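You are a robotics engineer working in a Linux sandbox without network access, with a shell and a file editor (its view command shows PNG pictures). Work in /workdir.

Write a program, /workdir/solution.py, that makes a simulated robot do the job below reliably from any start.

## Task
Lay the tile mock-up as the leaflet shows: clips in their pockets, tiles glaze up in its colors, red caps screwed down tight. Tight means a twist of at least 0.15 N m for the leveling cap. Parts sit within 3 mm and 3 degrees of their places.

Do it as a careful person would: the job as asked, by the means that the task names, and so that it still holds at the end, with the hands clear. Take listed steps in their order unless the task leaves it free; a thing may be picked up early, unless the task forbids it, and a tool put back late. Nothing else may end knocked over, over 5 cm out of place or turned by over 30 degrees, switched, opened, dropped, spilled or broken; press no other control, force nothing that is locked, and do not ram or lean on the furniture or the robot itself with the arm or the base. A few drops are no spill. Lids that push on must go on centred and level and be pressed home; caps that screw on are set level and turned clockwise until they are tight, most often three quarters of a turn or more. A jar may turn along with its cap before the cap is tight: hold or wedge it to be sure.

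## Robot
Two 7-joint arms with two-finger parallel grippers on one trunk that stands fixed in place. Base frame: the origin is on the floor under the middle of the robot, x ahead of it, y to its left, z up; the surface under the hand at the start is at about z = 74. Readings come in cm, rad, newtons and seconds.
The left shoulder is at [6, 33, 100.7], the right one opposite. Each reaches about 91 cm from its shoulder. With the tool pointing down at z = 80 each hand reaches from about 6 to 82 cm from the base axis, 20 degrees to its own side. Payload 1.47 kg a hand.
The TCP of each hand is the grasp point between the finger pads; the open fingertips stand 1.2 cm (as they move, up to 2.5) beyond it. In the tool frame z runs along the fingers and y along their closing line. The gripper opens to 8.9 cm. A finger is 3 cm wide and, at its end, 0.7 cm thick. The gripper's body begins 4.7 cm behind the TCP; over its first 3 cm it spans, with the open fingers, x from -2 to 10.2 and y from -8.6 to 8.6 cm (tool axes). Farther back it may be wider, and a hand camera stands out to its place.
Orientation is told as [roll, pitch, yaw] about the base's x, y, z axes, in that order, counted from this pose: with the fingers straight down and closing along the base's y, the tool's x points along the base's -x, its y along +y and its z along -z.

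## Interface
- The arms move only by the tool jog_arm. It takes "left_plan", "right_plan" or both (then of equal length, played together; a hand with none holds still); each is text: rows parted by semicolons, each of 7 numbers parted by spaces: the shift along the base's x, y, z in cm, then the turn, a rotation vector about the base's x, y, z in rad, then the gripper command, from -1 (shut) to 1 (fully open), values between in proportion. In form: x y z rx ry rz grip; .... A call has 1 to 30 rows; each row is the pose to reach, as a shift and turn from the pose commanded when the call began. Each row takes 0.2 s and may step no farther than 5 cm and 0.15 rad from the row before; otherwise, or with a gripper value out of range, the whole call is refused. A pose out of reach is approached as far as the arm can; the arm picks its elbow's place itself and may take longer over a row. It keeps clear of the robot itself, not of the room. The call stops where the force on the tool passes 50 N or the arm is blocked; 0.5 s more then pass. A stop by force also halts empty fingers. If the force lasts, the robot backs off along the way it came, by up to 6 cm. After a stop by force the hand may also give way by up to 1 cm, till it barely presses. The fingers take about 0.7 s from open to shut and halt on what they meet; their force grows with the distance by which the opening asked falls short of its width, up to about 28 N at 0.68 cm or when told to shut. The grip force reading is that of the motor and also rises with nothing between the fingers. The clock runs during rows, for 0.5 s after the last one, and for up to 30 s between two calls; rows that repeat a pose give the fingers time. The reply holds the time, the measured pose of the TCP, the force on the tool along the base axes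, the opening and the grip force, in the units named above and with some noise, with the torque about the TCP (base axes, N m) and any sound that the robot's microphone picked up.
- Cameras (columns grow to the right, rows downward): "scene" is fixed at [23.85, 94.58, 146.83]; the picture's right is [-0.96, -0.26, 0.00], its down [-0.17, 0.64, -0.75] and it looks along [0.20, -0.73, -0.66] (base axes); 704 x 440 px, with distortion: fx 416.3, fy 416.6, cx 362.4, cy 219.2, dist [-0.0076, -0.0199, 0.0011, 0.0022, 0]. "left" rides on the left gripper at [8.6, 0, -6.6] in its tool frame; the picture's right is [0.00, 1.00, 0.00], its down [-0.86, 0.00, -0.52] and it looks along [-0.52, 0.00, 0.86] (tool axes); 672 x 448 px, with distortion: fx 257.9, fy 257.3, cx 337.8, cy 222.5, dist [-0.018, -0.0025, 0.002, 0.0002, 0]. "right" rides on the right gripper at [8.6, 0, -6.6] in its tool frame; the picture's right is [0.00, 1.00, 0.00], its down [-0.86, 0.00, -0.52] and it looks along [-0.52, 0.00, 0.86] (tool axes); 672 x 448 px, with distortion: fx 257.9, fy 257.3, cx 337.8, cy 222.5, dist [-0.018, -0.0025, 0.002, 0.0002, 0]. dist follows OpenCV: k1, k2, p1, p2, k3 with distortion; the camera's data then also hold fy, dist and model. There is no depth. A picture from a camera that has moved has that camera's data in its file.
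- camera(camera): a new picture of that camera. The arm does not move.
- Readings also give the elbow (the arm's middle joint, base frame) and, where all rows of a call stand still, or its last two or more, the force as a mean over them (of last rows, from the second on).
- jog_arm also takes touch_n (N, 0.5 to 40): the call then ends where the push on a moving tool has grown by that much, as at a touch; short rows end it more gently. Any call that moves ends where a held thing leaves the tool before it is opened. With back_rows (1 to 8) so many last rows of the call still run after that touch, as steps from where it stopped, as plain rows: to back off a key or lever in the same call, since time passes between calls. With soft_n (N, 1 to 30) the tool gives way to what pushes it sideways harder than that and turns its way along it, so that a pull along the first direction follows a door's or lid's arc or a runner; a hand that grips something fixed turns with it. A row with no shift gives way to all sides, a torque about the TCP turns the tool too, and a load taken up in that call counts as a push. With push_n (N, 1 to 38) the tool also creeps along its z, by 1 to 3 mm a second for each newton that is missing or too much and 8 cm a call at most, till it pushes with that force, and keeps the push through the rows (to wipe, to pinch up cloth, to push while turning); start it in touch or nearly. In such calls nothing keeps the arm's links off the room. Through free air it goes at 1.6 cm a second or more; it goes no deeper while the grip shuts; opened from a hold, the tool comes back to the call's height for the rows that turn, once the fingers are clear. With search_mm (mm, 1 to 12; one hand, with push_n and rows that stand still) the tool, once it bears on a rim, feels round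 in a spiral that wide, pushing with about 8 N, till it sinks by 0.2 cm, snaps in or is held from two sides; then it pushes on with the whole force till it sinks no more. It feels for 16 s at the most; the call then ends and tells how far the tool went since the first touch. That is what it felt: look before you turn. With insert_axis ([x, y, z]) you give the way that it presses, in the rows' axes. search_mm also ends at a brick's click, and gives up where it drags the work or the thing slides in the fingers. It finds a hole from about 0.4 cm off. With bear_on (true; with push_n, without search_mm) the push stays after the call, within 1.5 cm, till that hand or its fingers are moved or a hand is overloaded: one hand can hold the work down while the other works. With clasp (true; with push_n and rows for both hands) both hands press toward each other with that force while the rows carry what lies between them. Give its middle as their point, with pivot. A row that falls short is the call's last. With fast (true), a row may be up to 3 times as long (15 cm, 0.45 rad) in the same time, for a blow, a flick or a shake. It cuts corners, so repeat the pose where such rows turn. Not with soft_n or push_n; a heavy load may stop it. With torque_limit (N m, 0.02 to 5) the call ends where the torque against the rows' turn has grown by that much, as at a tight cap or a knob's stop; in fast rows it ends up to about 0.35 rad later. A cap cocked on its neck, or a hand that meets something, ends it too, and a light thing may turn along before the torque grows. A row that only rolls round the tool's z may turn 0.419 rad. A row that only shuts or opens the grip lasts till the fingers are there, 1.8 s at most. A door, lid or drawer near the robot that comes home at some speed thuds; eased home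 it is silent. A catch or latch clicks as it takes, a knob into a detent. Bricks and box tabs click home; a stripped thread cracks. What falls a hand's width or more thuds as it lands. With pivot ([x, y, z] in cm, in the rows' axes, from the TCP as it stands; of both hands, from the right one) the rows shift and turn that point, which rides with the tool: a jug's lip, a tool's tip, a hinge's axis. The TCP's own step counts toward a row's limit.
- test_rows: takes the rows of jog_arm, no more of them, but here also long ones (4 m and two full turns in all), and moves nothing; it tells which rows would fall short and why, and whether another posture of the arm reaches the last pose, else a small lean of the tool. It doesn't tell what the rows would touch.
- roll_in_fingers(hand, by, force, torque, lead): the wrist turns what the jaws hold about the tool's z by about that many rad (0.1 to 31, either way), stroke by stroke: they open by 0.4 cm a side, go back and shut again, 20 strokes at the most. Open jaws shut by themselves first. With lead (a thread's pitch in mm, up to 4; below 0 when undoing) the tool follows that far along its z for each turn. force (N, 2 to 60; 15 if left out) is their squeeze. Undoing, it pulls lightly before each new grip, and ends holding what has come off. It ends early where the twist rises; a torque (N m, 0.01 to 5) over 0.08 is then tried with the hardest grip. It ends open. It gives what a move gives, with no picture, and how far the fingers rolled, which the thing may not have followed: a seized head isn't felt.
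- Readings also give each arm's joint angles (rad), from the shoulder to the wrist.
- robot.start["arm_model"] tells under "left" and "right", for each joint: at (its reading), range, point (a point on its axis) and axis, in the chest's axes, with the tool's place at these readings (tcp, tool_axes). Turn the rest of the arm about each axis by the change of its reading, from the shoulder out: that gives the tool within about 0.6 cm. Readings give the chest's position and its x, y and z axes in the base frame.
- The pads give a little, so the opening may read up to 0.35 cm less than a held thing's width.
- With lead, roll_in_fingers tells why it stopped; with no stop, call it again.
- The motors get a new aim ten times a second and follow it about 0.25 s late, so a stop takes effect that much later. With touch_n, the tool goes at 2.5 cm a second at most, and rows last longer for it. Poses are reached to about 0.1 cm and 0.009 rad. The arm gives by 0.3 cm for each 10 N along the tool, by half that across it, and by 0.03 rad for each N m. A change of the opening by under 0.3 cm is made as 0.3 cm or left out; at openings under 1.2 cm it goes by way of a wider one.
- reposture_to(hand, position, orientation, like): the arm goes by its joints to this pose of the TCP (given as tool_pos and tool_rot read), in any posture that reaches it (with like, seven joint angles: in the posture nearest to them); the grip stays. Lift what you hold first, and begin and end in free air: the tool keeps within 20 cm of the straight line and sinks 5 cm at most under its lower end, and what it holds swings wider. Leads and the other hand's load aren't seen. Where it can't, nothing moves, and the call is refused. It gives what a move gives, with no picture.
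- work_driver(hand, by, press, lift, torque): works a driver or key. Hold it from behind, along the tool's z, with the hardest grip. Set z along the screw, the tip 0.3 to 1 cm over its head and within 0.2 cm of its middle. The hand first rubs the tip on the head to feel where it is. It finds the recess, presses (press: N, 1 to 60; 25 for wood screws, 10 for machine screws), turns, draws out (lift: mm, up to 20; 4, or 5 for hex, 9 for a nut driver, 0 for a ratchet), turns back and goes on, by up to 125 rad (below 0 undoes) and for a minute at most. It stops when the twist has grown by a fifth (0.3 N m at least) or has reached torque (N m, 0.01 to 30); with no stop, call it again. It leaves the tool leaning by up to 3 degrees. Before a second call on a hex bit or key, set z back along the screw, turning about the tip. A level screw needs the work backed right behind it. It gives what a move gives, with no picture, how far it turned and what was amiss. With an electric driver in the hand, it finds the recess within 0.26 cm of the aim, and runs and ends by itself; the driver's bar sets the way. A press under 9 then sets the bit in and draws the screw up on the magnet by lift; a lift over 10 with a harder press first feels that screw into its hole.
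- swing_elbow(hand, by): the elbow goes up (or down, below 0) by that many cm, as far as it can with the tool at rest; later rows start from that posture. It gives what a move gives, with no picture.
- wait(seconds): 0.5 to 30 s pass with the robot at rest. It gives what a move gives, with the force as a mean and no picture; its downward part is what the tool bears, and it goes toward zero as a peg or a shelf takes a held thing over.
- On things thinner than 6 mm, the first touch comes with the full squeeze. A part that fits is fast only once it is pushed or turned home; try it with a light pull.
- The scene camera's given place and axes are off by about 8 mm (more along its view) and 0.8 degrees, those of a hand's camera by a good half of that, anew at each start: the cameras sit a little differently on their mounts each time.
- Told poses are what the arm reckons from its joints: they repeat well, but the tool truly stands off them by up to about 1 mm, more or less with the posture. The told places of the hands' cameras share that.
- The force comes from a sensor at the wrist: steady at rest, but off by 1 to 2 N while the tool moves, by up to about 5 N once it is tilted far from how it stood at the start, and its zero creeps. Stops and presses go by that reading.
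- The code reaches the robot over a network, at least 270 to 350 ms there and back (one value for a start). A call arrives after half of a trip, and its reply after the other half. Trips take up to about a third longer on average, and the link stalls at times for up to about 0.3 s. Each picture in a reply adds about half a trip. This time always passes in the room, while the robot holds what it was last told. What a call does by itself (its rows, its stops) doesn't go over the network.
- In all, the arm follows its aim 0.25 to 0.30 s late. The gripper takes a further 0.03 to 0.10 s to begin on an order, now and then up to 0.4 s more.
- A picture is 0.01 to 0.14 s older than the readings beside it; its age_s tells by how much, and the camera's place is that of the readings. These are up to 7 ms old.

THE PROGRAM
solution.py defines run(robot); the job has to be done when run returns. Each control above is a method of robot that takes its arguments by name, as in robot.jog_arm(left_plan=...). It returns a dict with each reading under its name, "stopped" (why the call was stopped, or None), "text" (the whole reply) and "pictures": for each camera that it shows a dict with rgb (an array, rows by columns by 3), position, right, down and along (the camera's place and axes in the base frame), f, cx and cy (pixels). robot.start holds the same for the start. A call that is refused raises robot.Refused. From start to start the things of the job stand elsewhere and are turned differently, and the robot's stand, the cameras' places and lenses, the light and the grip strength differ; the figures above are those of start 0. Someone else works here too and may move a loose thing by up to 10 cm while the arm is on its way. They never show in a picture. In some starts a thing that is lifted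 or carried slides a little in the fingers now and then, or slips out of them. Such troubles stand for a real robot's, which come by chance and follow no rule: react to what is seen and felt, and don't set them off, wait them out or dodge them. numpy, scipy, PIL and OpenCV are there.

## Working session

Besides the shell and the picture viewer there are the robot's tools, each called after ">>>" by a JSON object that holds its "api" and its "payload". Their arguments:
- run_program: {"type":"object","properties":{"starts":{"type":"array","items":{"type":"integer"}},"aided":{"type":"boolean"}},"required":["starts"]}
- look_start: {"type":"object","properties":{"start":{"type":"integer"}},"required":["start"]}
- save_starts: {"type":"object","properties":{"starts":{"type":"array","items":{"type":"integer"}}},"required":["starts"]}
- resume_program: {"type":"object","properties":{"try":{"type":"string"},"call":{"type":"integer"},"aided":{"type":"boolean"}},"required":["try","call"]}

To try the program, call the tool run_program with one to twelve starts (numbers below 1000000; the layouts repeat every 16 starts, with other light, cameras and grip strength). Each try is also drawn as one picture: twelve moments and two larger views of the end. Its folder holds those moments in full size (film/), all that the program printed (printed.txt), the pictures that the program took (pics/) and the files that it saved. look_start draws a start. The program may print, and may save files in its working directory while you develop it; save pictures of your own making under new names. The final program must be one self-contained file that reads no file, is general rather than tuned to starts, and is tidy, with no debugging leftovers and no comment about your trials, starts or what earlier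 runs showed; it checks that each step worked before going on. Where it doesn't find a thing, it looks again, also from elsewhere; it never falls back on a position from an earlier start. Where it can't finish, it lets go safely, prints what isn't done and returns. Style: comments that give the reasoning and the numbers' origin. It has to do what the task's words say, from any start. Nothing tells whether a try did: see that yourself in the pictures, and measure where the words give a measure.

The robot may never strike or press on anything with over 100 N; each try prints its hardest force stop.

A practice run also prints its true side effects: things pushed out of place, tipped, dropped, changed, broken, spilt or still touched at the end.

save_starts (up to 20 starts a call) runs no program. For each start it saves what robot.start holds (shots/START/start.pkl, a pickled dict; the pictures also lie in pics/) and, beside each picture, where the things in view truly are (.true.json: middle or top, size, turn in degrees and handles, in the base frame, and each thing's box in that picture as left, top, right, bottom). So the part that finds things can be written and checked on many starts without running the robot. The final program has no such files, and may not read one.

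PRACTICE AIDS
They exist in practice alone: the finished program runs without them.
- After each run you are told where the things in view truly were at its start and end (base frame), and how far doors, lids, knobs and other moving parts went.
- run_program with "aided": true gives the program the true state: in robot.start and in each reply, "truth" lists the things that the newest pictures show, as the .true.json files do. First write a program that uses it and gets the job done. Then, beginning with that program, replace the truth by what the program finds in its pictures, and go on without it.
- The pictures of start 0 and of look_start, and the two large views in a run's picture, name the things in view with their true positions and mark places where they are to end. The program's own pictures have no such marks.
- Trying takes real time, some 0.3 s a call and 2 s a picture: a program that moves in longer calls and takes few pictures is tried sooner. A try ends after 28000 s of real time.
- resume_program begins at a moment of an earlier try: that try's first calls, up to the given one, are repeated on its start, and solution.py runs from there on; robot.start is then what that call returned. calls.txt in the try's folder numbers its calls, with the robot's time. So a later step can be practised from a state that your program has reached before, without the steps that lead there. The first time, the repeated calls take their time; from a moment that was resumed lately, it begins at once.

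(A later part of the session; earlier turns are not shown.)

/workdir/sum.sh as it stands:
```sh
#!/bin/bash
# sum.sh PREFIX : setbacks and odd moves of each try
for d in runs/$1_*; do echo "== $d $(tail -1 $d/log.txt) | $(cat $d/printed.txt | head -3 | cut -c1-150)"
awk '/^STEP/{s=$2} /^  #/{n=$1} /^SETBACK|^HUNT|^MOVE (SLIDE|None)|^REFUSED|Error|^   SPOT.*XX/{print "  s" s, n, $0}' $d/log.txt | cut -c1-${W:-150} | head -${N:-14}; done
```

```bash
cd /workdir; cat src/x_sab.py; grep -H SAB runs/033*/log.txt | cut -c1-200; ./sum.sh 033
```

```text
SIG={(42, 19, 102): 'a', (45, 29, 107): 'b', (44, 15, 104): 'c', (44, 13, 101): 'a', (41, 21, 109): 'b', (45, 12, 101): 'c', (44, 14, 103): 'a', (54, 9, 98): 'b', (43, 17, 102): 'c'}

PLANS={'a':[('topple','clip',None),('offset',6,(0.2,0.6,.03)),('thread',14,0),('topple','cap',(-3,-1.5),15)],
       'b':[('topple','clip',(4,0),1),('offset',4,(0.8,0.1,0)),('topple','cap',None,15),('offset',12,(-.7,0,0))],
       'c':[('topple','clip',None,2),('fall',7,(2,2.2,.4)),('offset',9,(0,-.7,.1)),('thread',15,0),('fall',16,(3,2,0))]}
_TODO=[]
_carry=Job.carry
def _drop(arm):
    arm.set_opening(min(8.9,arm.opening+2.5));arm.move(arm.aim.shifted(2*UP)) if 0 else None
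def _sab(job,arm,step):
    b=job.bench;H=job.handler;i=STEPS.index(step)
    for s in _TODO[:]:
        if arm.load.kind!=step.kind or job.settings>=2: break
        if s[0]=='topple' and s[1]==step.kind and i>=(s+(0,))[3] and lean_of(arm.load.pose.inverse())<.15:
            if s[2]: place=b.board((*s[2],0))
            else: place=next(job.planner.free_places('cap',np.r_[50,arm.sign*30,74],None,4.0)).pose.t
            tools=[arm.twisted(np.r_[place[:2],b.table+8.5+2*bool(s[2])],tw,1.45) for tw in(1.8,-1.8,1.4,-1.4,2.1,-2.1)]
            tools=[t for t in tools if b.can_hover(arm,t,arm.opening,2) and b.can_hover(arm,t.shifted(6*UP),arm.opening,2)]
            if not tools: continue
            _TODO.remove(s);log('SABOTAGE',s,place.round(1))
            b.travel(arm,arm.twisted(tools[0].t+6*UP,arm.twist(tools[0]),0.3));b.travel(arm,tools[0].shifted(6*UP));arm.move(tools[0]);kind,arm.load=arm.load.kind,None;_drop(arm);arm.move(tools[0].shifted(8*UP))
            raise Astray(kind,place,'sabotaged')
        if s[0] in('offset','fall') and s[1]==i:
            _TODO.remove(s);log('SABOTAGE',s);st=H.aim_at(arm,step);du,dv,dy=s[2]
            T=b.board*step.pose;D=T*Pose.level(du,dv,0,dy)*T.inverse();tool=D*st.tool.shifted(-st.lift*UP)
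            arm.move(tool.shifted((arm.aim.t[2]-tool.t[2])*UP))
            if s[0]=='offset':
                arm.feel(tool.shifted(max(st.lift,.45)*UP));H.let_go(arm);return H.inspect(arm,step)
            kind,arm.load=arm.load.kind,None;_drop(arm);arm.move(arm.aim.shifted(4*UP));raise Astray(kind,arm.pose.t,'sabotaged')
        if s[0]=='thread' and s[1]==i:
            _TODO.remove(s);log('SABOTAGE',s);sd=Handler.screw_down
            def fake(self,arm,step):
                Handler.screw_down=sd;arm.set_opening(4.3);b.rise(arm);b.park(arm);raise Astray('cap',b.board(step.pose.t),'sabotaged')
            Handler.screw_down=fake
    return _carry(job,arm,step)
Job.carry=_sab
_r3=run
def run(robot):
    _TODO[:]=PLANS.get(SIG.get(tuple(round(float(x)) for x in robot.start['left_tool_pos'])),[]);log('PLAN',_TODO);_r3(robot)
runs/033_start14/log.txt:SABOTAGE ('topple', 'clip', None, 2) [ 62.3 -29.8  74. ]
runs/033_start15/log.txt:SABOTAGE ('offset', 6, (0.2, 0.6, 0.03))
runs/033_start15/log.txt:SABOTAGE ('thread', 14, 0)
runs/033_start15/log.txt:SABOTAGE ('topple', 'cap', (-3, -1.5), 15) [34.2 13.  75.4]
runs/033_start16/log.txt:SABOTAGE ('offset', 4, (0.8, 0.1, 0))
runs/033_start16/log.txt:SABOTAGE ('offset', 12, (-0.7, 0, 0))
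runs/033_start17/log.txt:SABOTAGE ('topple', 'clip', None, 2) [ 59.3 -24.7  74. ]
runs/033_start17/log.txt:SABOTAGE ('fall', 7, (2, 2.2, 0.4))
runs/033_start17/log.txt:SABOTAGE ('offset', 9, (0, -0.7, 0.1))
runs/033_start17/log.txt:SABOTAGE ('thread', 15, 0)
runs/033_start17/log.txt:SABOTAGE ('fall', 16, (3, 2, 0))
runs/033_start2/log.txt:SABOTAGE ('offset', 6, (0.2, 0.6, 0.03))
runs/033_start2/log.txt:SABOTAGE ('thread', 14, 0)
runs/033_start2/log.txt:SABOTAGE ('topple', 'cap', (-3, -1.5), 15) [50.4 11.7 75.5]
runs/033_start3/log.txt:SABOTAGE ('topple', 'clip', (4, 0), 1) [47.6 14.  75.4]
runs/033_start3/log.txt:SABOTAGE ('offset', 4, (0.8, 0.1, 0))
runs/033_start3/log.txt:SABOTAGE ('offset', 12, (-0.7, 0, 0))
runs/033_start4/log.txt:SABOTAGE ('fall', 7, (2, 2.2, 0.4))
runs/033_start4/log.txt:SABOTAGE ('offset', 9, (0, -0.7, 0.1))
runs/033_start4/log.txt:SABOTAGE ('thread', 15, 0)
runs/033_start4/log.txt:SABOTAGE ('fall', 16, (3, 2, 0))
runs/033_start5/log.txt:SABOTAGE ('offset', 6, (0.2, 0.6, 0.03))
runs/033_start5/log.txt:SABOTAGE ('thread', 14, 0)
runs/033_start5/log.txt:SABOTAGE ('topple', 'cap', (-3, -1.5), 15) [51.3 13.1 75.4]
runs/033_start6/log.txt:SABOTAGE ('offset', 4, (0.8, 0.1, 0))
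runs/033_start6/log.txt:SABOTAGE ('offset', 12, (-0.7, 0, 0))
== runs/033_start14 END call 1286 cpu 668 | Stopped: a clip lies where no hand gets at it. Not in place: clip, yellow tile, orange tile, white tile, white tile, teal tile, orange tile, yellow ti
  s1 #68 SETBACK Astray a clip doesn't show in its place in _sab carry set_clip inspect
  s1 #75 HUNT clip cl(56.41 20.96 75.28 y91.4 t8.9) s1.00 STRAY;
  s1 #75 HUNT yellow False
  s1 #75 HUNT cap False
  s2 #111 SETBACK Astray a clip sabotaged in complete _sab
  s2 #117 HUNT clip False
  s2 #117 HUNT clip False
  s3 #198 HUNT clip False
  s3 #198 HUNT clip False
  s3 #204 HUNT clip False
  s3 #204 HUNT clip False
  s3 #211 HUNT clip False
  s3 #211 HUNT clip False
  s3 #219 HUNT clip False
== runs/033_start15 END call 453 cpu 57 | The mock-up is laid: 4 clips, 10 tiles, 4 caps tight.
  s6 #196 SETBACK Astray a white tile doesn't show in its place in _sab inspect
  s6 #202 HUNT white wh(44.41 9.89 75.62 y92.0 t3.6) s0.98 STRAY;
  s6 #202 HUNT cap False
  s6 #202 MOVE SLIDE left wh(44.41 9.89 75.62 y92.0 t3.6) s0.98 STRAY; spot[-5.  0.  1.] shift[-0.6  0.  -0. ]
  s6 #207 SETBACK Astray a white tile has been drawn along in fetch slide
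  s6 #213 HUNT cap False
  s7 #228 SETBACK Astray a white tile doesn't show in its place in _sab carry set_tile inspect
  s7 #234 HUNT cap False
  s9 #256 SETBACK Astray a orange tile slipped out of the fingers in aim_at go_over travel follow check_load
  s9 #263 HUNT orange or(43.70 -4.35 76.36 y14.9 t0.6) s0.90 STRAY;
  s9 #263 HUNT cap False
  s13 #348 HUNT cap False
  s14 #364 SETBACK Astray a cap sabotaged in _sab carry set_cap fake
  s14 #370 HUNT cap ca(41.24 13.87 77.20 y174.3 t0.3) s1.00 STRAY;
== runs/033_start16 END call 485 cpu 79 | The mock-up is laid: 4 clips, 10 tiles, 4 caps tight.
  s6 #177 SETBACK Setback a tile meets something on its way down in _sab carry set_tile
  s6 #185 SETBACK Setback a tile meets something on its way down in _sab carry set_tile
  s6 #198 HUNT cap False
  s6 #216 SETBACK Astray a white tile doesn't show in its place in _sab carry set_tile inspect
  s6 #222 HUNT white wh(53.59 6.67 76.09 y90.0 t5.5) s0.99 STRAY;
  s6 #222 HUNT cap False
  s6 #222 MOVE SLIDE left wh(53.59 6.67 76.09 y90.0 t5.5) s0.99 STRAY; spot[5. 0. 1.] shift[-0.3  0.1 -0. ]
  s6 #227 SETBACK Astray a white tile has been drawn along in fetch slide
  s6 #233 HUNT white wh(53.23 6.74 76.09 y-89.1 t5.5) s0.98 STRAY;
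  s6 #233 HUNT cap False
  s6 #233 MOVE SLIDE left wh(53.23 6.74 76.09 y-89.1 t5.5) s0.98 STRAY; spot[-5.  0.  1.] shift[ 0.3 -0.  -0. ]
  s6 #238 SETBACK Astray a white tile has been drawn along in fetch slide
  s6 #244 HUNT white wh(53.55 6.63 76.09 y89.5 t5.4) s1.00 STRAY;
  s6 #244 HUNT cap False
== runs/033_start17 END call 481 cpu 77 | The mock-up is laid: 4 clips, 10 tiles, 4 caps tight.
  s3 #136 SETBACK Astray a clip sabotaged in complete _sab
  s3 #142 HUNT clip cl(57.05 -17.65 74.55 y103.9 t24.4) s0.91 STRAY;
  s7 #221 SETBACK Astray a white tile sabotaged in complete _sab
  s7 #227 HUNT white wh(58.08 21.01 78.22 y111.5 t22.4) s0.98 STRAY;
  s7 #227 HUNT yellow False
  s13 #334 SETBACK Astray a white tile isn't where it was in fetch take reach_round approach
  s13 #340 HUNT white False
  s13 #340 MOVE SLIDE left wh(76.79 61.24 74.02 y132.4 t0.0) s0.85; spot[0. 0. 1.] shift[-4.  0.  0.]
  s13 #349 SETBACK Setback the left hand can't get at a white tile in fetch take reach_round approach
  s15 #402 SETBACK Astray a cap sabotaged in _sab carry set_cap fake
  s15 #408 HUNT cap ca(58.52 3.41 77.26 y-117.7 t0.4) s0.99 STRAY;
  s16 #437 SETBACK Astray a cap sabotaged in complete _sab
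  s16 #443 HUNT cap ca(49.49 23.78 76.45 y-163.9 t0.3) s0.95 STRAY;
== runs/033_start2 END call 591 cpu 110 | The mock-up is laid: 4 clips, 10 tiles, 4 caps tight.
  s2 #118 SETBACK Astray a clip isn't where it was in fetch take reach_round approach
  s2 #124 HUNT clip False
  s2 #124 HUNT yellow False
  s6 #204 SETBACK Astray a white tile doesn't show in its place in _sab inspect
  s6 #210 HUNT white wh(60.59 8.35 75.72 y89.3 t4.1) s0.99 STRAY;
  s6 #210 HUNT orange False
  s6 #210 MOVE SLIDE left wh(60.59 8.35 75.72 y89.3 t4.1) s0.99 STRAY; spot[-5.  0.  1.] shift[-0.7  0.1 -0. ]
  s6 #214 SETBACK Astray a white tile has been drawn along in fetch slide
  s6 #220 HUNT orange False
  s12 #305 SETBACK Astray a teal tile slipped out of the fingers in take rise move follow check_load
  s12 #311 HUNT teal te(39.41 42.85 74.08 y2.2 t0.0) s0.87;
  s14 #366 SETBACK Astray a cap sabotaged in _sab carry set_cap fake
  s14 #372 HUNT cap ca(57.39 12.50 77.25 y111.4 t0.3) s1.00 STRAY;
  s15 #389 SETBACK Astray a cap sabotaged in complete _sab
== runs/033_start27 END call 366 cpu 45 | The mock-up is laid: 4 clips, 10 tiles, 4 caps tight.
  s3 #112 HUNT orange False
  s3 #112 HUNT cap False
  s4 #114 SETBACK Astray a yellow tile isn't where it was in fetch take reach_round approach
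  s4 #122 HUNT yellow ye(63.65 -0.80 74.01 y-106.0 t0.0) s1.00;
  s4 #122 HUNT cap False
== runs/033_start28 END call 443 cpu 64 | The mock-up is laid: 4 clips, 10 tiles, 4 caps tight.
  s0 #76 SETBACK Astray a clip doesn't show in its place in _sab carry set_clip inspect
  s0 #82 HUNT clip cl(53.68 -2.14 75.22 y90.8 t7.9) s0.85 STRAY;
  s7 #217 SETBACK Astray a white tile isn't where it was in fetch take reach_round approach
  s7 #224 HUNT white False
  s12 #323 SETBACK Astray a teal tile doesn't show in its place in _sab carry set_tile inspect
  s14 #380 SETBACK Setback the right hand can't bring a cap to its place in _sab carry set_cap aim_at
== runs/033_start29 END call 482 cpu 91 | The mock-up is laid: 4 clips, 10 tiles, 4 caps tight.
  s0 #55 SETBACK Astray a clip isn't where it was in fetch take reach_round approach
  s0 #61 HUNT clip False
  s3 #118 SETBACK Astray a clip doesn't show in its place in _sab carry set_clip inspect
  s10 #224 MOVE SLIDE right ye(89.28 -22.26 74.05 y123.7 t0.0) s0.84; spot[0. 0. 1.] shift[-2.8  2.8  0. ]
  s10 #227 SETBACK Astray a yellow tile isn't under the fingers in fetch slide
  s10 #235 HUNT yellow ye(89.51 -22.46 74.05 y-56.5 t0.0) s0.98;
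  s10 #235 HUNT teal False
  s10 #235 MOVE SLIDE right ye(89.31 -22.40 74.05 y123.7 t0.0) s0.95; spot[0. 0. 1.] shift[-2.8  2.8  0. ]
  s10 #238 SETBACK Astray a yellow tile isn't under the fingers in fetch slide
  s10 #246 HUNT yellow ye(89.54 -22.46 74.05 y123.6 t0.0) s1.00;
  s10 #246 HUNT teal False
  s10 #246 MOVE SLIDE right ye(89.35 -22.60 74.05 y123.8 t0.0) s0.97; spot[0. 0. 1.] shift[-2.8  2.8  0. ]
  s10 #249 SETBACK Astray a yellow tile isn't under the fingers in fetch slide
  s10 #257 HUNT yellow ye(89.58 -22.45 74.05 y-56.6 t0.0) s0.98;
== runs/033_start3 END call 458 cpu 82 | The mock-up is laid: 4 clips, 10 tiles, 4 caps tight.
  s1 #111 SETBACK Astray a clip sabotaged in complete _sab
  s1 #119 HUNT clip cl(44.65 17.94 75.45 y-49.7 t1.3) s1.00 STRAY;
  s4 #184 SETBACK Astray a yellow tile doesn't show in its place in _sab inspect
  s4 #190 HUNT yellow ye(55.63 28.78 75.56 y89.4 t3.6) s0.93 STRAY;
  s4 #190 MOVE SLIDE left ye(55.63 28.78 75.56 y89.4 t3.6) s0.93 STRAY; spot[-1.1  0.   1. ] shift[ 0.   0.9 -0. ]
  s4 #194 SETBACK Astray a yellow tile has been drawn along in fetch slide
  s10 #277 MOVE SLIDE right ye(84.30 -14.86 74.00 y150.1 t0.0) s0.85; spot[0. 0. 1.] shift[-4.  0.  0.]
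  s12 #328 SETBACK Astray a teal tile doesn't show in its place in _sab inspect
  s12 #334 HUNT teal te(38.94 26.53 75.60 y90.0 t2.3) s0.89 STRAY;
  s12 #334 HUNT cap False
  s12 #334 MOVE SLIDE left te(38.94 26.53 75.60 y90.0 t2.3) s0.89 STRAY; spot[5. 0. 1.] shift[ 0.1 -0.7 -0. ]
  s12 #338 SETBACK Astray a teal tile has been drawn along in fetch slide
  s12 #344 HUNT teal te(39.00 25.86 75.80 y89.7 t10.3) s0.75 STRAY;
  s12 #344 HUNT cap False
== runs/033_start4 END call 464 cpu 75 | The mock-up is laid: 4 clips, 10 tiles, 4 caps tight.
  s3 #138 SETBACK Setback the right hand can't get at a clip in fetch take reach_round approach
  s3 #171 HUNT yellow False
  s7 #231 SETBACK Astray a white tile sabotaged in complete _sab
  s7 #238 HUNT white wh(45.32 -0.57 78.24 y108.7 t22.2) s0.79 STRAY;
  s7 #238 HUNT orange False
  s15 #396 SETBACK Astray a cap sabotaged in _sab carry set_cap fake
  s15 #402 HUNT cap ca(46.73 16.73 77.21 y114.8 t0.6) s0.97 STRAY;
  s16 #418 SETBACK Astray a cap sabotaged in complete _sab
  s16 #425 HUNT cap ca(53.41 -4.19 76.36 y115.0 t0.3) s0.97 STRAY;
== runs/033_start5 END call 406 cpu 60 | The mock-up is laid: 4 clips, 10 tiles, 4 caps tight.
  s3 #110 HUNT cap False
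  s5 #142 SETBACK Astray a orange tile doesn't show in its place in _sab carry set_tile inspect
  s6 #162 SETBACK Astray a white tile doesn't show in its place in _sab inspect
  s6 #168 HUNT white wh(61.75 10.07 75.61 y91.1 t4.6) s0.99 STRAY;
  s6 #168 HUNT teal False
  s6 #168 MOVE SLIDE left wh(61.75 10.07 75.61 y91.1 t4.6) s0.99 STRAY; spot[-5.  0.  1.] shift[-0.8  0.1 -0. ]
  s6 #173 SETBACK Astray a white tile has been drawn along in fetch slide
  s6 #179 HUNT teal False
  s9 #213 SETBACK Astray a orange tile isn't where it was in fetch take reach_round approach
  s9 #219 HUNT orange or(60.03 -12.78 74.01 y-118.1 t0.0) s1.00;
  s9 #219 HUNT teal False
  s14 #322 SETBACK Astray a cap sabotaged in _sab carry set_cap fake
  s14 #328 HUNT cap ca(58.46 13.97 77.20 y-157.6 t0.2) s0.98 STRAY;
  s16 #360 SETBACK Astray a cap sabotaged in complete _sab
== runs/033_start6 END call 421 cpu 64 | The mock-up is laid: 4 clips, 10 tiles, 4 caps tight.
  s2 #91 SETBACK Astray a clip doesn't show in its place in _sab carry set_clip inspect
  s2 #98 HUNT orange False
  s2 #98 HUNT yellow False
  s3 #123 HUNT orange False
  s3 #123 HUNT yellow False
  s4 #125 SETBACK Setback the left hand can't get at a yellow tile in fetch take reach_round approach
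  s4 #138 SETBACK Astray a yellow tile doesn't show in its place in _sab inspect
  s4 #144 HUNT yellow ye(67.79 25.70 75.55 y-87.6 t3.4) s1.00 STRAY;
  s4 #144 HUNT yellow False
  s4 #144 MOVE SLIDE left ye(67.79 25.70 75.55 y-87.6 t3.4) s1.00 STRAY; spot[1.1 0.  1. ] shift[-0.  1. -0.]
  s4 #149 SETBACK Astray a yellow tile has been drawn along in fetch slide
  s4 #155 HUNT yellow False
  s12 #273 SETBACK Setback the left hand can't get at a teal tile in fetch take reach_round approach
  s12 #286 SETBACK Astray a teal tile doesn't show in its place in _sab inspect
```

```bash
cd /workdir; cat src/f_job.py
```

```text
# --------------------------------------------------------------------------------------
# Handling one part
# --------------------------------------------------------------------------------------

THREAD_START = 1.86                 # a cap slides down its stem till it is this high over the floor
THREAD_LEAD = 2.5                   # mm a turn
TWIST = 0.25                        # N m: well over the 0.15 asked, and the pads still hold
DOWNWARD = [0, 0, -1]


def follow_load(arm, view, fresh=False):
    """Keeps up with a load that slides along the pads or turns between them.

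    The first look after the grip tells how the camera misjudges this load in this hold.
    """
    kind, pose = arm.load.kind, arm.load.pose
    if fresh:
        arm.load_bias = Pose()
    if arm.load.turns == 1:         # a toppled part isn't set down exactly
        return
    seen = arm.load_bias * pose
    still, moved = (fit_edges([(view, view.clear(hide_load=False))], arm.pose,
                              lambda eye: placed(part_edges(kind, seen.local(eye)), seen), *search)
                    for search in (((0.02, 0.02, 0.02, 0, 0, 0), (2,)),
                                   ((0.2, 0.03, 0.4, 0.005, 0.06, 0.005), (12, 6, 3, 2))))
    # The wide search may catch on edges behind the load, and gain up to 0.1 by that.
    # A slide of 2.5 mm makes it gain 0.5.
    if moved.share < max(0.6, still.share + (0 if fresh else 0.25)):
        return
    slide = arm.pose.inverse() * moved.pose
    change = apart(kind, slide * pose, pose)
    # The misjudgement is up to 3.5 mm at a corner; it changes by under 2 from look to look.
    if fresh and change < 0.45:
        arm.load_bias = slide
    elif change > 0.2:
        arm.load = arm.load._replace(pose=slide * pose)


class Handler:
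    def __init__(self, bench):
        self.bench, self.planner = bench, Planner(bench)
        self.trying = None          # the arm and the tool pose of the stance now being tried

    # ---- taking, sliding and putting down ----

    def go_over(self, arm, stance):
        self.trying = arm, stance.tool
        opening = arm.opening if arm.load else stance.opening
        self.bench.travel(arm, self.bench.above(stance.tool, opening, arm.load),
                          None if arm.load else opening)

    def approach(self, arm, part, stance_for):
        """Goes over a loose part and looks, till it lies where it is expected.

        Returns the part as seen from there, and the stance for it.
        """
        bench, settled = self.bench, False
        for _ in range(4):
            stance = stance_for(part)
            if stance is None:
                break
            if settled:
                return part, stance
            self.go_over(arm, stance)
            if part.stray:          # one view can't better the three that found it
                return part, stance
            shown = [new for new in bench.note(arm.view()) if new.kind == part.kind]
            seen = min(shown, key=lambda new: norm(new.pose.t - part.pose.t), default=None)
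            if seen is None or not overlap(seen, part):
                bench.loose = [other for other in bench.loose if other is not part]
                raise Astray(part.kind, part.pose.t, "isn't where it was")
            settled, part = apart(part.kind, seen.pose, part.pose) < 0.8, seen
        raise Setback(f"the {arm.side} hand can't get at a {NAMES[part.kind]}")

    def reach_round(self, arm, hold, part):
        """Brings the open fingers down on both sides of a part. Returns it and the stance."""
        part, stance = self.approach(arm, part, lambda part: self.planner.to_take(arm, hold, part))
        if abs(stance.opening - arm.asked_opening) > 0.1:
            arm.set_opening(stance.opening)
        self.bench.loose.remove(part)
        if arm.feel(stance.tool):
            raise Astray(part.kind, part.pose.t, "is in the fingers' way")
        return part, stance

    def take(self, arm, hold, part):
        part, stance = self.reach_round(arm, hold, part)
        arm.set_opening(0)
        if not max(0.15, hold.width - 0.45) < arm.opening < hold.width + 0.25:
            arm.set_opening(stance.opening)
            raise Astray(part.kind, part.pose.t, "isn't squarely between the fingers")
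        # The fingers have pushed the part to their middle and turned it square to them.
        error = arm.pose.inverse() * stance.tool.shifted(-stance.lift * UP)
        error = Pose(error.t * (1, 0, 1), turn(turn_vector(error.R) * (0, 1, 0)))
        arm.load = hold._replace(pose=error * hold.pose)
        follow_load(arm, arm.view(), fresh=True)
        self.bench.rise(arm)

    def slide(self, arm, part, spot, shift):
        """Draws a tile along under the fingertips, which hold better than the table does."""
        part, stance = self.approach(
            arm, part, lambda part: self.planner.to_press(arm, part, spot, shift))
        self.bench.loose.remove(part)
        touched = arm.feel(stance.tool.shifted(-0.5 * UP), 0.3, expected=0.9)
        if not touched or arm.pose.t[2] > stance.tool.t[2] + 0.5:
            raise Astray(part.kind, part.pose.t, "isn't under the fingers")
        rows = [arm.aim] * 3 + arm.line(arm.aim.shifted(shift), 0.7)
        arm.play(rows, [0] * len(rows), push_n=14, insert_axis=DOWNWARD)
        self.bench.rise(arm)
        if part.stray:
            raise Astray(part.kind, part.pose.t + shift, "has been drawn along")
        self.bench.loose.append(Part(part.kind, part.pose.shifted(shift), 0.75, 40))

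    def let_go(self, arm, room=RELEASE):
        opening, arm.load = arm.load.width + room, None
        arm.set_opening(opening)
        self.bench.rise(arm)

    def put_down(self, arm, pose):
        """Sets the load on the table at a pose, after a look whether it is still free."""
        bench, kind = self.bench, arm.load.kind
        stance = self.planner.to_leave(arm, arm.load, pose)
        if stance:
            self.go_over(arm, stance)
            view = arm.view()
            follow_load(arm, view)
            bench.note(view)
            stance = self.planner.to_leave(arm, arm.load, pose)
        if stance is None or not self.planner.is_free(Part(kind, pose), None, 1.0):
            raise Setback(f"a {NAMES[kind]} can't be put down there")
        touched = arm.feel(stance.tool.shifted(-0.4 * UP), 0.4, expected=0.7)
        rest = arm.pose * arm.load.pose
        if not touched or arm.pose.t[2] > stance.tool.t[2] + 0.6:
            raise Setback(f"a {NAMES[kind]} doesn't come down on the table")
        toppled = arm.load.turns == 1
        self.let_go(arm, 2.0 if toppled else RELEASE)
        if toppled:
            raise Astray(kind, rest.t, "has been let fall upright")
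        bench.loose.append(Part(kind, Pose.level(*rest.t[:2], bench.table, rest.yaw), 0.9, 20))

    def clear_hand(self, arm):
        """Puts the load down on the nearest free place."""
        if arm.load.turns == 1:
            poses = self.planner.tilted_places(arm, arm.load, lean_of(arm.aim), arm.pose.t)
        else:
            poses = (part.pose for part in self.planner.free_places(arm.load.kind, arm.pose.t))
        for pose in islice(poses, 400):
            if self.planner.to_leave(arm, arm.load, pose):
                return self.put_down(arm, pose)
        raise Setback(f"there is no place to put a {NAMES[arm.load.kind]} down")

    # ---- setting a part into its place ----

    def aim_at(self, arm, step):
        """Carries the load over its place and looks, till it is right over it.

        Returns the Stance for it.
        """
        bench = self.bench
        board, settled = bench.board, False
        for _ in range(4):
            stance = self.planner.to_leave(arm, arm.load, board * step.pose)
            if stance is None:
                break
            if settled:
                return stance
            self.go_over(arm, stance)
            view = arm.view()
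            follow_load(arm, view)
            before, board = board, bench.refit_board(view)
            settled = board is not None and norm(board(step.pose.t) - before(step.pose.t)) < 0.6
            if board is None:
                bench.find_board([view])
                board = bench.board
        raise Setback(f"the {arm.side} hand can't bring a {NAMES[step.kind]} to its place")

    def load_offset(self, arm, step):
        """Where the load is, seen from its place, after a new look at both."""
        view = arm.view()
        follow_load(arm, view)
        board = self.bench.refit_board(view)
        if board is None:
            raise Setback("the board isn't where it was")
        return (board * step.pose).local((arm.pose * arm.load.pose).t)

    def inspect(self, arm, step):
        """Books a step as done if the picture bears that out."""
        bench = self.bench
        if not bench.is_in_place(step, bench.looks_at_board([arm.view()])):
            raise Astray(step.kind, bench.board(step.pose.t), "doesn't show in its place")
        bench.laid.append(step)

    def set_clip(self, arm, step):
        tool = self.aim_at(arm, step).tool
        arm.move(tool.shifted((arm.aim.t[2] - tool.t[2]) * UP))
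        arm.feel(tool.shifted(-0.3 * UP), expected=0.5)
        offset = self.load_offset(arm, step)
        if norm(offset[:2]) > 0.4 or offset[2] > 1.2:
            raise Setback("a clip misses its pocket")
        if offset[2] > 0.3:
            # The pocket leaves 0.5 mm a side. A clip that is in would drag the board round.
            arm.play([arm.aim] * 5, [0] * 5, push_n=10, search_mm=3, insert_axis=DOWNWARD)
        self.let_go(arm)
        self.inspect(arm, step)

    def set_tile(self, arm, step):
        stance = self.aim_at(arm, step)
        tool = stance.tool.shifted(-stance.lift * UP)
        # The stems leave 0.7 mm beside a tile, so it passes them 3 mm farther off.
        row = step.pose.t[1]
        away = self.bench.board.R[:, 1] * np.sign(abs(row) - 5.5) * np.sign(row)
        arm.move(tool.shifted(0.3 * away + (arm.aim.t[2] - tool.t[2]) * UP))
        if (arm.feel(tool.shifted(0.3 * away + 1.3 * UP))
                or arm.feel(tool.shifted(0.05 * away + max(stance.lift, 0.1) * UP), 0.3)):
            raise Setback("a tile meets something on its way down")
        if norm(self.load_offset(arm, step)[:2]) > 0.25:
            raise Setback("a tile isn't over its cell")
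        self.let_go(arm)
        self.inspect(arm, step)

    def set_cap(self, arm, step):
        tool = self.aim_at(arm, step).tool
        start = THREAD_START - step.pose.t[2]
        arm.move(tool.shifted((arm.aim.t[2] - tool.t[2]) * UP))
        arm.feel(tool.shifted((start - 0.4) * UP), 0.3, expected=0.6)
        offset = self.load_offset(arm, step)
        if norm(offset[:2]) > 0.5:
            raise Setback("a cap misses its stem")
        if offset[2] > start + 0.4:
            arm.play([arm.aim] * 5, [0] * 5, push_n=8, search_mm=3, insert_axis=DOWNWARD)
            if self.load_offset(arm, step)[2] > start + 0.4:
                raise Setback("a cap doesn't go onto its stem")
        # A quarter turn under a light push starts the thread before the fingers let go.
        stem = Pose((arm.pose * arm.load.pose).t)
        rows = [stem * Pose.level(0, 0, 0, -0.133 * k) * stem.inverse() * arm.aim
                for k in range(1, 13)]
        arm.play(rows, [0] * len(rows), push_n=4)
        if norm(arm.load.pose(CAP_HEIGHT / 2 * UP)[:2]) > 0.3 or abs(lean_of(arm.aim)) > 0.05:
            self.let_go(arm)
            raise Astray("cap", stem.t, "has slid off the tool's axis")
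        arm.load = None
        self.screw_down(arm, step)

    def screw_down(self, arm, step):
        """Turns the cap between the fingers till it is tight; that takes 17 to 18 rad."""
        for _ in range(2):
            stopped = arm.call(arm.robot.roll_in_fingers, hand=arm.side, by=20, force=15,
                               torque=TWIST, lead=THREAD_LEAD)["stopped"]
            arm.aim, arm.asked_opening = arm.pose, arm.opening
            if stopped:
                break
        if arm.opening < 2 * CAP_BODY + RELEASE:
            arm.set_opening(2 * CAP_BODY + 1.4)
        self.bench.rise(arm)
        if "torque asked" not in str(stopped):
            self.bench.park(arm)
            raise Astray("cap", self.bench.board(step.pose.t), "isn't tight")
        self.inspect(arm, step)

    def screw_on(self, part, step):
        """Goes on screwing a cap that has been left on its thread."""
        upright = Pose(part.pose.t)
        move = self.planner.direct([part], upright, self.planner.holds_for("cap", upright, part))
        if move is None:
            raise Setback("no hand gets at a cap on its stem")
        self.reach_round(move.arm, move.hold, part)
        self.screw_down(move.arm, step)


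# --------------------------------------------------------------------------------------
# The job
# --------------------------------------------------------------------------------------

PATIENCE = 24                       # so many things are tried for one part before giving up


class Job:
    def __init__(self, robot):
        self.bench = Bench(robot)
        self.handler = Handler(self.bench)
        self.planner = self.handler.planner
        self.leads = []             # (place, kind) to look over before going on
        self.settings = 0           # how often the part in hand has been brought to its place
        self.last_setback = None

    def carry(self, arm, step):
        """Sets the part in hand. After two tries in vain it is put down, to be taken anew."""
        if self.settings >= 2 or arm.load.kind != step.kind:
            self.handler.clear_hand(arm)
            self.leads.append((self.bench.board(step.pose.t), None))
            return
        self.settings += 1
        setters = {"clip": self.handler.set_clip, "cap": self.handler.set_cap}
        setters.get(step.kind, self.handler.set_tile)(arm, step)

    def fetch(self, step):
        bench, handler = self.bench, self.handler
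        if not any(part.kind == step.kind for part in bench.loose):
            bench.search(step)
            if not any(part.kind == step.kind for part in bench.loose):
                raise GiveUp(f"a {NAMES[step.kind]} isn't to be found")
        for part, stem in product(bench.loose, CAP_STEPS):
            x, y, z = bench.board.local(part.pose.t)
            if (part.kind == "cap" and stem not in bench.laid and part.pose.tilt < 0.2
                    and norm(stem.pose.t[:2] - (x, y)) < 0.6 and z < THREAD_START + 0.3):
                part.pose = Pose(part.pose.t)
                return handler.screw_on(part, stem)
        target = bench.board * step.pose
        move = self.planner.next_move(step.kind, target)
        if move is None:
            part = max(bench.loose, key=lambda part: (part.stray, part.kind == step.kind))
            bench.loose.remove(part)
            raise Astray(part.kind, part.pose.t, "lies where no hand gets at it")
        if isinstance(move, Slide):
            return handler.slide(*move)
        self.settings = 0 if move.target is target else 2
        handler.take(move.arm, move.hold, move.part)
        if move.target is not target:
            handler.put_down(move.arm, move.target)

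    def advance(self, step):
        """Does the next thing that is needed for a step, or only looks if there is none."""
        holder = next((arm for arm in self.bench.arms if arm.load), None)
        if holder:
            self.carry(holder, step)
        elif self.leads:
            place, kind = self.leads[-1]
            self.bench.look_over(place, step, kind)
            self.leads.pop()
        else:
            self.fetch(step)

    def attempt(self, action, *arguments):
        """Runs an action, and learns from a setback. Returns whether there was none."""
        self.handler.trying = None
        try:
            action(*arguments)
            return True
        except Setback as setback:
            self.last_setback = setback
            if isinstance(setback, Astray):
                self.leads.append((setback.place, setback.kind))
            if self.handler.trying:
                self.planner.failures.append(self.handler.trying)
            return False

    def complete(self, steps):
        """Works till the steps are all done, always at the first one that isn't."""
        laid, most, tries = self.bench.laid, 0, 0
        while (step := next((step for step in steps if step not in laid), None)) or self.leads:
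            most, tries = max(most, len(laid)), 0 if len(laid) > most else tries + 1
            if tries > PATIENCE:
                raise GiveUp(self.last_setback)
            self.attempt(self.advance, step)

    def work(self):
        if not any(self.attempt(self.bench.set_up) for _ in range(3)):
            raise GiveUp(self.last_setback)
        # Each stage is looked over before the next one pins it down.
        for steps in (CLIP_STEPS, CLIP_STEPS + TILE_STEPS, STEPS):
            self.complete(steps)
            self.leads.append((self.bench.board.t, None))
            self.complete(steps)

    def withdraw(self):
        """Puts down what is in hand, and takes both hands away."""
        for arm in self.bench.arms:
            for _ in range(3):
                if arm.load:
                    self.attempt(self.handler.clear_hand, arm)
            if not any(self.attempt(self.bench.park, arm) for _ in range(2)):
                print(f"The {arm.side} arm can't withdraw: {self.last_setback}.")


def run(robot):
    job = Job(robot)
    try:
        job.work()
        print("The mock-up is laid: 4 clips, 10 tiles, 4 caps tight.")
    except GiveUp as reason:
        undone = [NAMES[step.kind] for step in STEPS if step not in job.bench.laid]
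        print(f"Stopped: {reason}. Not in place: {', '.join(undone) or 'nothing, but unchecked'}.")
    job.withdraw()
```

```bash
cd /workdir; cat src/d_setup.py
```

```text
# --------------------------------------------------------------------------------------
# Knowing where things are
# --------------------------------------------------------------------------------------

BOARD_SPREAD = (0.3, 0.3, 0.04, 0, 0, 0.01)     # the arm's own error is about 1 mm at the most


class Bench:
    """The two arms and what is known of the things on the table."""

    def __init__(self, robot):
        self.robot = robot
        self.arms = [Arm(robot, side) for side in ("left", "right")]
        self.first_views = [arm.view(robot.start) for arm in self.arms]
        self.board = self.leaflet = None
        self.floor = None           # the height of the board's floor, once it has been felt
        self.loose = []             # parts on the table
        self.laid = []              # parts in their places, with poses in the board's frame
        self.table_top = []         # points that are known to lie on the table

    @property
    def table(self):
        return TABLE_GUESS if self.board is None else self.board.t[2] - BOARD_FLOOR

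    def laid_parts(self):
        return [Part(part.kind, self.board * part.pose) for part in self.laid]

    @contextmanager
    def without(self, part):
        """For planning as if a loose part were gone."""
        loose = self.loose
        self.loose = [other for other in loose if other is not part]
        yield
        self.loose = loose

    def tall_obstacles(self):
        return [] if self.leaflet is None else [leaflet_obstacle(self.leaflet)]

    def board_obstacle(self):
        foot = self.board * Pose((0, (BOARD_FRONT + BOARD_BACK) / 2, -BOARD_FLOOR))
        return Obstacle(foot, BOARD_X, (BOARD_BACK - BOARD_FRONT) / 2, BOARD_FLOOR + RIB_HEIGHT)

    def low_obstacles(self, but=None):
        parts = [part for part in self.loose if part is not but] + self.laid_parts()
        return [obstacle for part in parts for obstacle in part_obstacles(part)]

    # ---- going places ----

    def park(self, arm):
        """Beside its shoulder's line, high up, where the other hand never needs to be."""
        place = np.r_[arm.shoulder[:2] + (30, 9 * arm.sign), self.table + 24]
        goal = arm.twisted(place, np.clip(arm.twist(arm.aim), -1, 1))
        try:
            if norm(arm.aim.t - place) > 1:
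                self.rise(arm)
                arm.follow(arm.route(goal, self.tall_obstacles(), arm.asked_opening))
        except Short:
            if norm(arm.pose.t - place) > 12:
                arm.follow(arm.line(Pose(place, arm.pose.R), 4), exact=False)
        if norm(arm.aim.t - place) > 1 or arm.strain() > 0.25:
            arm.reposture(goal)

    def rise(self, arm):
        goal = self.above(arm.aim, arm.opening, arm.load)
        if goal.t[2] > arm.aim.t[2] + 0.5:
            arm.move(goal)

    def above(self, tool, opening, load=None):
        """Straight over a pose, where fingers and load pass over all but the leaflet."""
        lowest = finger_spheres(tool, opening)[:, 2].min()
        if load is not None:
            lowest = min(lowest, part_spheres(Part(load.kind, tool * load.pose))[:, 2].min())
        tops = [piece[:, 2].max() + 0.9
                for part in self.loose if part.stray for piece in part.pieces()]
        return tool.shifted(max(0.0, max([self.table + CARRY, *tops]) - lowest) * UP)

    def travel(self, arm, goal, opening=None):
        """Goes to a pose over the table, by way of the parking place if the elbow has drifted.

        The robot may refuse to reposture with a load, so an empty hand sees to that sooner,
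        and again if the drift comes about on the way.
        """
        for other in self.arms:
            if other is not arm:
                self.park(other)
        limit = 0.7 if arm.load else 0.55
        for _ in range(2):
            if arm.strain() > limit:
                self.park(arm)
            self.rise(arm)
            widest = arm.opening if opening is None else max(arm.opening, opening)
            arm.follow(arm.route(goal, self.tall_obstacles(), widest), opening)
            if arm.load or arm.strain() <= limit:
                break

    def can_hover(self, arm, tool, opening=FULL_OPENING, margin=1.0):
        return (arm.spare_reach(tool) > 0
                and clearance(arm.spheres(tool, opening), self.tall_obstacles()) > margin)

    def look_from(self, arm, position, twist, lean):
        """A view from there, or from a more homely pose if reach or the leaflet ask for it."""
        home = np.r_[arm.shoulder[:2] + 32 * unit((position - arm.shoulder)[:2]), position[2]]
        for k in np.linspace(0, 1, 25):
            tool = arm.twisted(position + k * (home - position), twist, lean * (1 - k * k))
            if self.can_hover(arm, tool, margin=3):
                self.travel(arm, tool, None if arm.load else FULL_OPENING)
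                return arm.view()
        raise Setback(f"the {arm.side} hand finds no place to look from")

    def look_round(self, place):
        """Views of a place from three sides, by the arm that is nearer to it."""
        arm = min(self.arms, key=lambda arm: norm(place - arm.shoulder) + 99 * bool(arm.load))
        way = 1 if arm.twist(arm.aim) < 0 else -1
        far = float(ramp(norm((place - arm.shoulder)[:2]), 60, 80))
        position = np.r_[place[:2], self.table + 13]
        return [self.look_from(arm, position, way * twist, lean)
                for twist, lean in ((-1.8, 0.1), (0.0, 0.1 + 0.5 * far), (1.8, 0.1))]

    def lookouts(self):
        """Poses to search the table from, as (arm, position, twist, lean), the best first.

        A lean of 0.55 turns the camera straight down.
        """
        for radius, bearing, height, twist, lean in (
                (45, 0.0, 28, 0.0, 0.65), (33, 0.0, 22, 0.0, 0.2), (45, -0.2, 26, 2.2, 0.0),
                (64, 0.0, 20, 0.0, 0.55), (50, 0.35, 22, -0.8, 0.45), (52, -0.55, 22, 0.8, 0.45),
                (32, -0.8, 20, -1.2, 0.45), (66, -0.35, 18, -0.7, 0.55), (35, 0.5, 20, 1.0, 0.45)):
            for arm in self.arms:
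                angle = arm.sign * bearing
                place = arm.shoulder[:2] + radius * np.array([math.cos(angle), math.sin(angle)])
                yield arm, np.r_[place, self.table + height], -arm.sign * twist, lean

    # ---- the board and the leaflet ----

    def spot_board(self, view):
        """Searches one view for the board, and takes its pose if the edges bear it out."""
        floor = self.table + BOARD_FLOOR
        _, pose = search_board(view, floor, self.laid)
        if pose is None:
            return False
        spread = (1, 1, 0.04, 0, 0, 0.03) if view.camera.calibrated else (1, 1, 1, 0.02, 0.02, 0.03)
        fit = fit_board(view, pose, spread, self.laid, reaches=(8, 4, 3, 2))
        # A false match, or the board turned about, bears out 15 % to 70 % of the edges.
        if fit.share < 0.75 or fit.count < 60:
            return False
        self.board = Pose.level(*fit.pose.t[:2], floor, fit.pose.yaw)
        return True

    def find_board(self, views=()):
        if any(map(self.spot_board, views)):
            return
        if self.board is not None:
            for arm, twist in product(self.arms, (0.0, 1.5)):
                position = np.r_[self.board.t[:2], self.table + 24]
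                if self.spot_board(self.look_from(arm, position, twist, 0.5)):
                    return
        if not any(self.spot_board(self.look_from(*lookout)) for lookout in self.lookouts()):
            raise Setback("the board isn't to be seen")

    def refit_board(self, view):
        """The board's pose as this view has it, which takes up the arm's own error there.

        None if the board isn't where it was.
        """
        fit = fit_board(view, self.board, BOARD_SPREAD, self.laid)
        # In its place the board bears out 70 % or more of its edges, once moved under 50 %.
        if fit.share < 0.58 or fit.count < 15:
            return None
        self.board = Pose.level(*fit.pose.t[:2], self.board.t[2], fit.pose.yaw)
        return fit.pose

    def find_leaflet(self, views):
        """Takes the best match among the views; a true one scores 0.45 to 0.9."""
        score, pose = max((search_leaflet(view, self.table) for view in views),
                          key=lambda found: found[0])
        if score > 0.4:
            self.leaflet = pose
        return score > 0.4

    def calibrate_hand(self, arm):
        """Looks at the board from all round and feels its floor, to learn the camera's mount."""
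        views = []
        way = 1 if arm.twist(arm.aim) < 0 else -1
        for twist, lean, height, shift in ((-1.9, 0.1, 17, (-4, 4)), (-0.9, 0.4, 14, (-7, 9)),
                                           (0.3, 0.3, 17, (-1, 2)), (1.3, 0.35, 13, (-6, 3))):
            position = np.r_[self.board.t[:2] + np.multiply(shift, (1, arm.sign)),
                             self.table + height]
            views.append(self.look_from(arm, position, way * twist, lean))
        board = calibrate(views, self.board, 1.0)
        if board is None:
            self.find_board(views[::-1])
            return False
        self.board = board
        # The shut fingers are 3 by 1.4 cm and fit into any cell.
        spot = min((board((x, y, 0)) for row in ROWS for _, x, y in row if abs(x) < 10),
                   key=lambda point: norm(point - arm.shoulder))
        tool = min((tool_pose(spot + finger_length(0) * UP, board.yaw + k * math.pi)
                    for k in (0, 1)), key=lambda pose: abs(arm.twist(pose)))
        self.travel(arm, tool.shifted(CARRY * UP), 0.0)
        touched = arm.feel(tool.shifted(-0.6 * UP), 0.25)
        floor = arm.pose.t[2] - finger_length(0)
        self.rise(arm)
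        # Had the board been moved meanwhile, the fingers might have met a rib.
        view = arm.view()
        fit = fit_board(view, board, (0.3, 0.3, 0.3, 0, 0, 0.01))
        if not touched or fit.share < 0.7 or norm((fit.pose.t - board.t)[:2]) > 0.6:
            self.find_board([view])
            return False
        board = calibrate(views, Pose.level(*board.t[:2], floor, board.yaw), 0.02)
        if board is None:
            return False
        arm.camera.wood = np.median([wood_tint(view, board) for view in views], 0)
        # The arms may reckon one height up to 3 mm apart; the first to feel it has the say.
        self.floor = self.floor or floor
        arm.allow_for((floor - self.floor) * UP)
        self.board = Pose.level(*board.t[:2], self.floor, board.yaw)
        return True

    def study_leaflet(self):
        """Looks at the whole sheet with a calibrated camera, to keep clear of it exactly."""
        x, y, _ = (self.leaflet or self.board.shifted((20, 0, 0))).t
        for (back, height, lean), arm in product(
                ((18, 34, 0.9), (18, 36, 0.8), (24, 36, 0.8), (30, 36, 0.7)), self.arms):
            tool = tool_pose((x - back, y, self.table + height), math.pi, lean)
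            if self.can_hover(arm, tool, margin=3):
                self.travel(arm, tool, FULL_OPENING)
                if self.find_leaflet([arm.view()]):
                    return
        raise Setback("the leaflet isn't to be seen")

    # ---- the loose parts ----

    def note(self, view):
        """Brings the loose parts up to date with a view. Returns those that it shows."""
        strays = [part for part in self.loose if part.stray]
        hidden = [piece for part in self.laid_parts() + strays for piece in part.pieces()]
        search = Search(view, self.board, self.table, hidden + leaflet_pieces(self.leaflet))
        self.loose = [part for part in self.loose if part.stray or not search.is_gone(part)]
        shown = [part for part in search.parts([part for part in self.loose if not part.stray])
                 if self.board_obstacle().distance(part.pose.t) > 0.5
                 and not any(overlap(stray, part) for stray in strays)]
        for part in shown:
            rivals = [old for old in self.loose if overlap(old, part)]
            # A fit is the surer the nearer it was seen; a part may also have been moved.
            if part.score > 0.8 and part.distance < 45 or all(
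                    part.score - part.distance / 100 > old.score - old.distance / 100 - 0.1
                    or part.kind == old.kind and part.distance < 22 for old in rivals):
                self.loose = [old for old in self.loose if old not in rivals] + [part]
            if part.score > 0.8 and part.kind != "clip":    # a clip may be a false find
                self.table_top += list(part.pieces()[0][:, :2])
        return [part for part in shown if part in self.loose]

    def missing(self, least_score=0.7):
        """The kinds of which fewer parts are known than the leaflet lists."""
        known = [part.kind for part in self.laid + self.loose if part.score > least_score]
        return [kind for kind, count in STOCK.items() if known.count(kind) < count]

    def survey(self, kinds=STOCK):
        """Searches the table from one lookout after another, till these kinds are all found."""
        for lookout in self.lookouts():
            if not set(kinds) & set(self.missing()):
                return
            self.note(self.look_from(*lookout))

    # ---- checking, and finding what has gone astray ----

    def looks_at_board(self, views):
        """The views that show the board in its place, rid of the arm's own error."""
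        boards = {view: board for view in views if (board := self.refit_board(view))}
        for view, board in boards.items():
            view.correct(self.board * board.inverse())
        return list(boards)

    def is_in_place(self, step, looks):
        """Whether the looks show a step's part in its place; None if they don't show that."""
        part = Part(step.kind, self.board * step.pose)
        top = part.pose.t[2] + {"clip": PLATE_HEIGHT, "cap": CAP_HEIGHT}.get(step.kind, TILE_HEIGHT)
        higher = [piece for other in self.laid_parts() + self.loose for piece in other.pieces()
                  if piece[:, 2].max() > top + 0.3]
        sights = [(view, view.clear(higher)) for view in looks
                  if norm(part.pose.t - view.pose.t) < 34]
        fit = sights and fit_part(sights, part, (0.3, 0.3, 0.3, 0.1, 0.1, 0.1))
        if not fit or fit.in_view < 16:
            return None
        # In its place a part measures up to 2 mm off; up on a rib, 4.5 mm or more.
        return fit.share > 0.6 and apart(step.kind, fit.pose, part.pose) < 0.3

    def review(self, looks):
        """Strikes off the laid parts that have left their places. Pinned ones can't have."""
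        for step in self.laid[:]:
            pinned = any(other.pose.t[2] > step.pose.t[2] and overlap(step, other)
                         for other in self.laid)
            if not pinned and self.is_in_place(step, looks) is False:
                self.laid.remove(step)

    def hunt(self, kind, place, views):
        """Searches the views for a part of a kind that isn't known yet, however it lies."""
        part = Hunt(kind, place, views, self.board, self.loose + self.laid_parts(),
                    leaflet_pieces(self.leaflet)).part()
        if part is None:
            return False
        lowest, highest = np.percentile(part.pose(SHAPES[kind][0] * (1, 1, 0))[:, 2], (0, 100))
        if self.table - 0.35 < lowest and highest < self.table + 0.35:
            level = Pose.level(*part.pose.t[:2], self.table, part.pose.yaw)
            self.loose = [other for other in self.loose if other.stray or not overlap(other, part)]
            self.loose.append(Part(kind, level, max(part.score, 0.75), 20))
        else:
            self.loose.append(Part(kind, part.pose, max(part.score, 0.75), 20, stray=True))
        return True

    def look_over(self, place, step=None, kind=None):
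        """Brings all round a place up to date, where a part of a kind may have fallen.

        It may have fallen right into the place of the step at hand.
        """
        views = self.look_round(place)
        looks = self.looks_at_board(views)
        if not looks and self.board_obstacle().distance(place) < 8:
            self.find_board(views)
            looks = self.looks_at_board(views)
        self.loose = [part for part in self.loose
                      if not part.stray or norm((part.pose.t - place)[:2]) > 13]
        if step and kind == step.kind != "cap" and self.is_in_place(step, looks):
            self.laid.append(step)
        elif kind:
            self.hunt(kind, place, views)
        for view in views:
            self.note(view)
        # A stray hides edges of the parts that it lies on.
        if not any(part.stray for part in self.loose):
            self.review(looks)
        for other in STOCK:
            while other in self.missing() and self.hunt(other, place, views):
                pass

    def search(self, step):
        """Searches the whole table for a step's part, at last also for one that has fallen."""
        self.survey([step.kind])
        low, high = np.min(self.table_top, 0), np.max(self.table_top, 0)
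        for x, y in product(*(np.linspace(a + 6, b - 6, 1 + math.ceil((b - a - 12) / 24))
                              for a, b in zip(low, high))):
            if any(part.kind == step.kind for part in self.loose):
                return
            self.look_over(np.array([x, y, self.table]), kind=step.kind)

    def set_up(self):
        if self.board is None:
            views = [*self.first_views, View(self.robot.start["pictures"]["scene"], Camera())]
            self.find_leaflet(views)
            self.find_board(views)
        for arm in self.arms:
            if arm.strain() > 0.25:
                self.park(arm)
            if arm.camera.wood is None and not any(self.calibrate_hand(arm) for _ in range(3)):
                raise Setback(f"the {arm.side} camera can't be calibrated")
        self.study_leaflet()
        self.table_top += list(self.board(box(BOARD_X, BOARD_BACK, 0, 0))[:, :2])
        self.survey()
```

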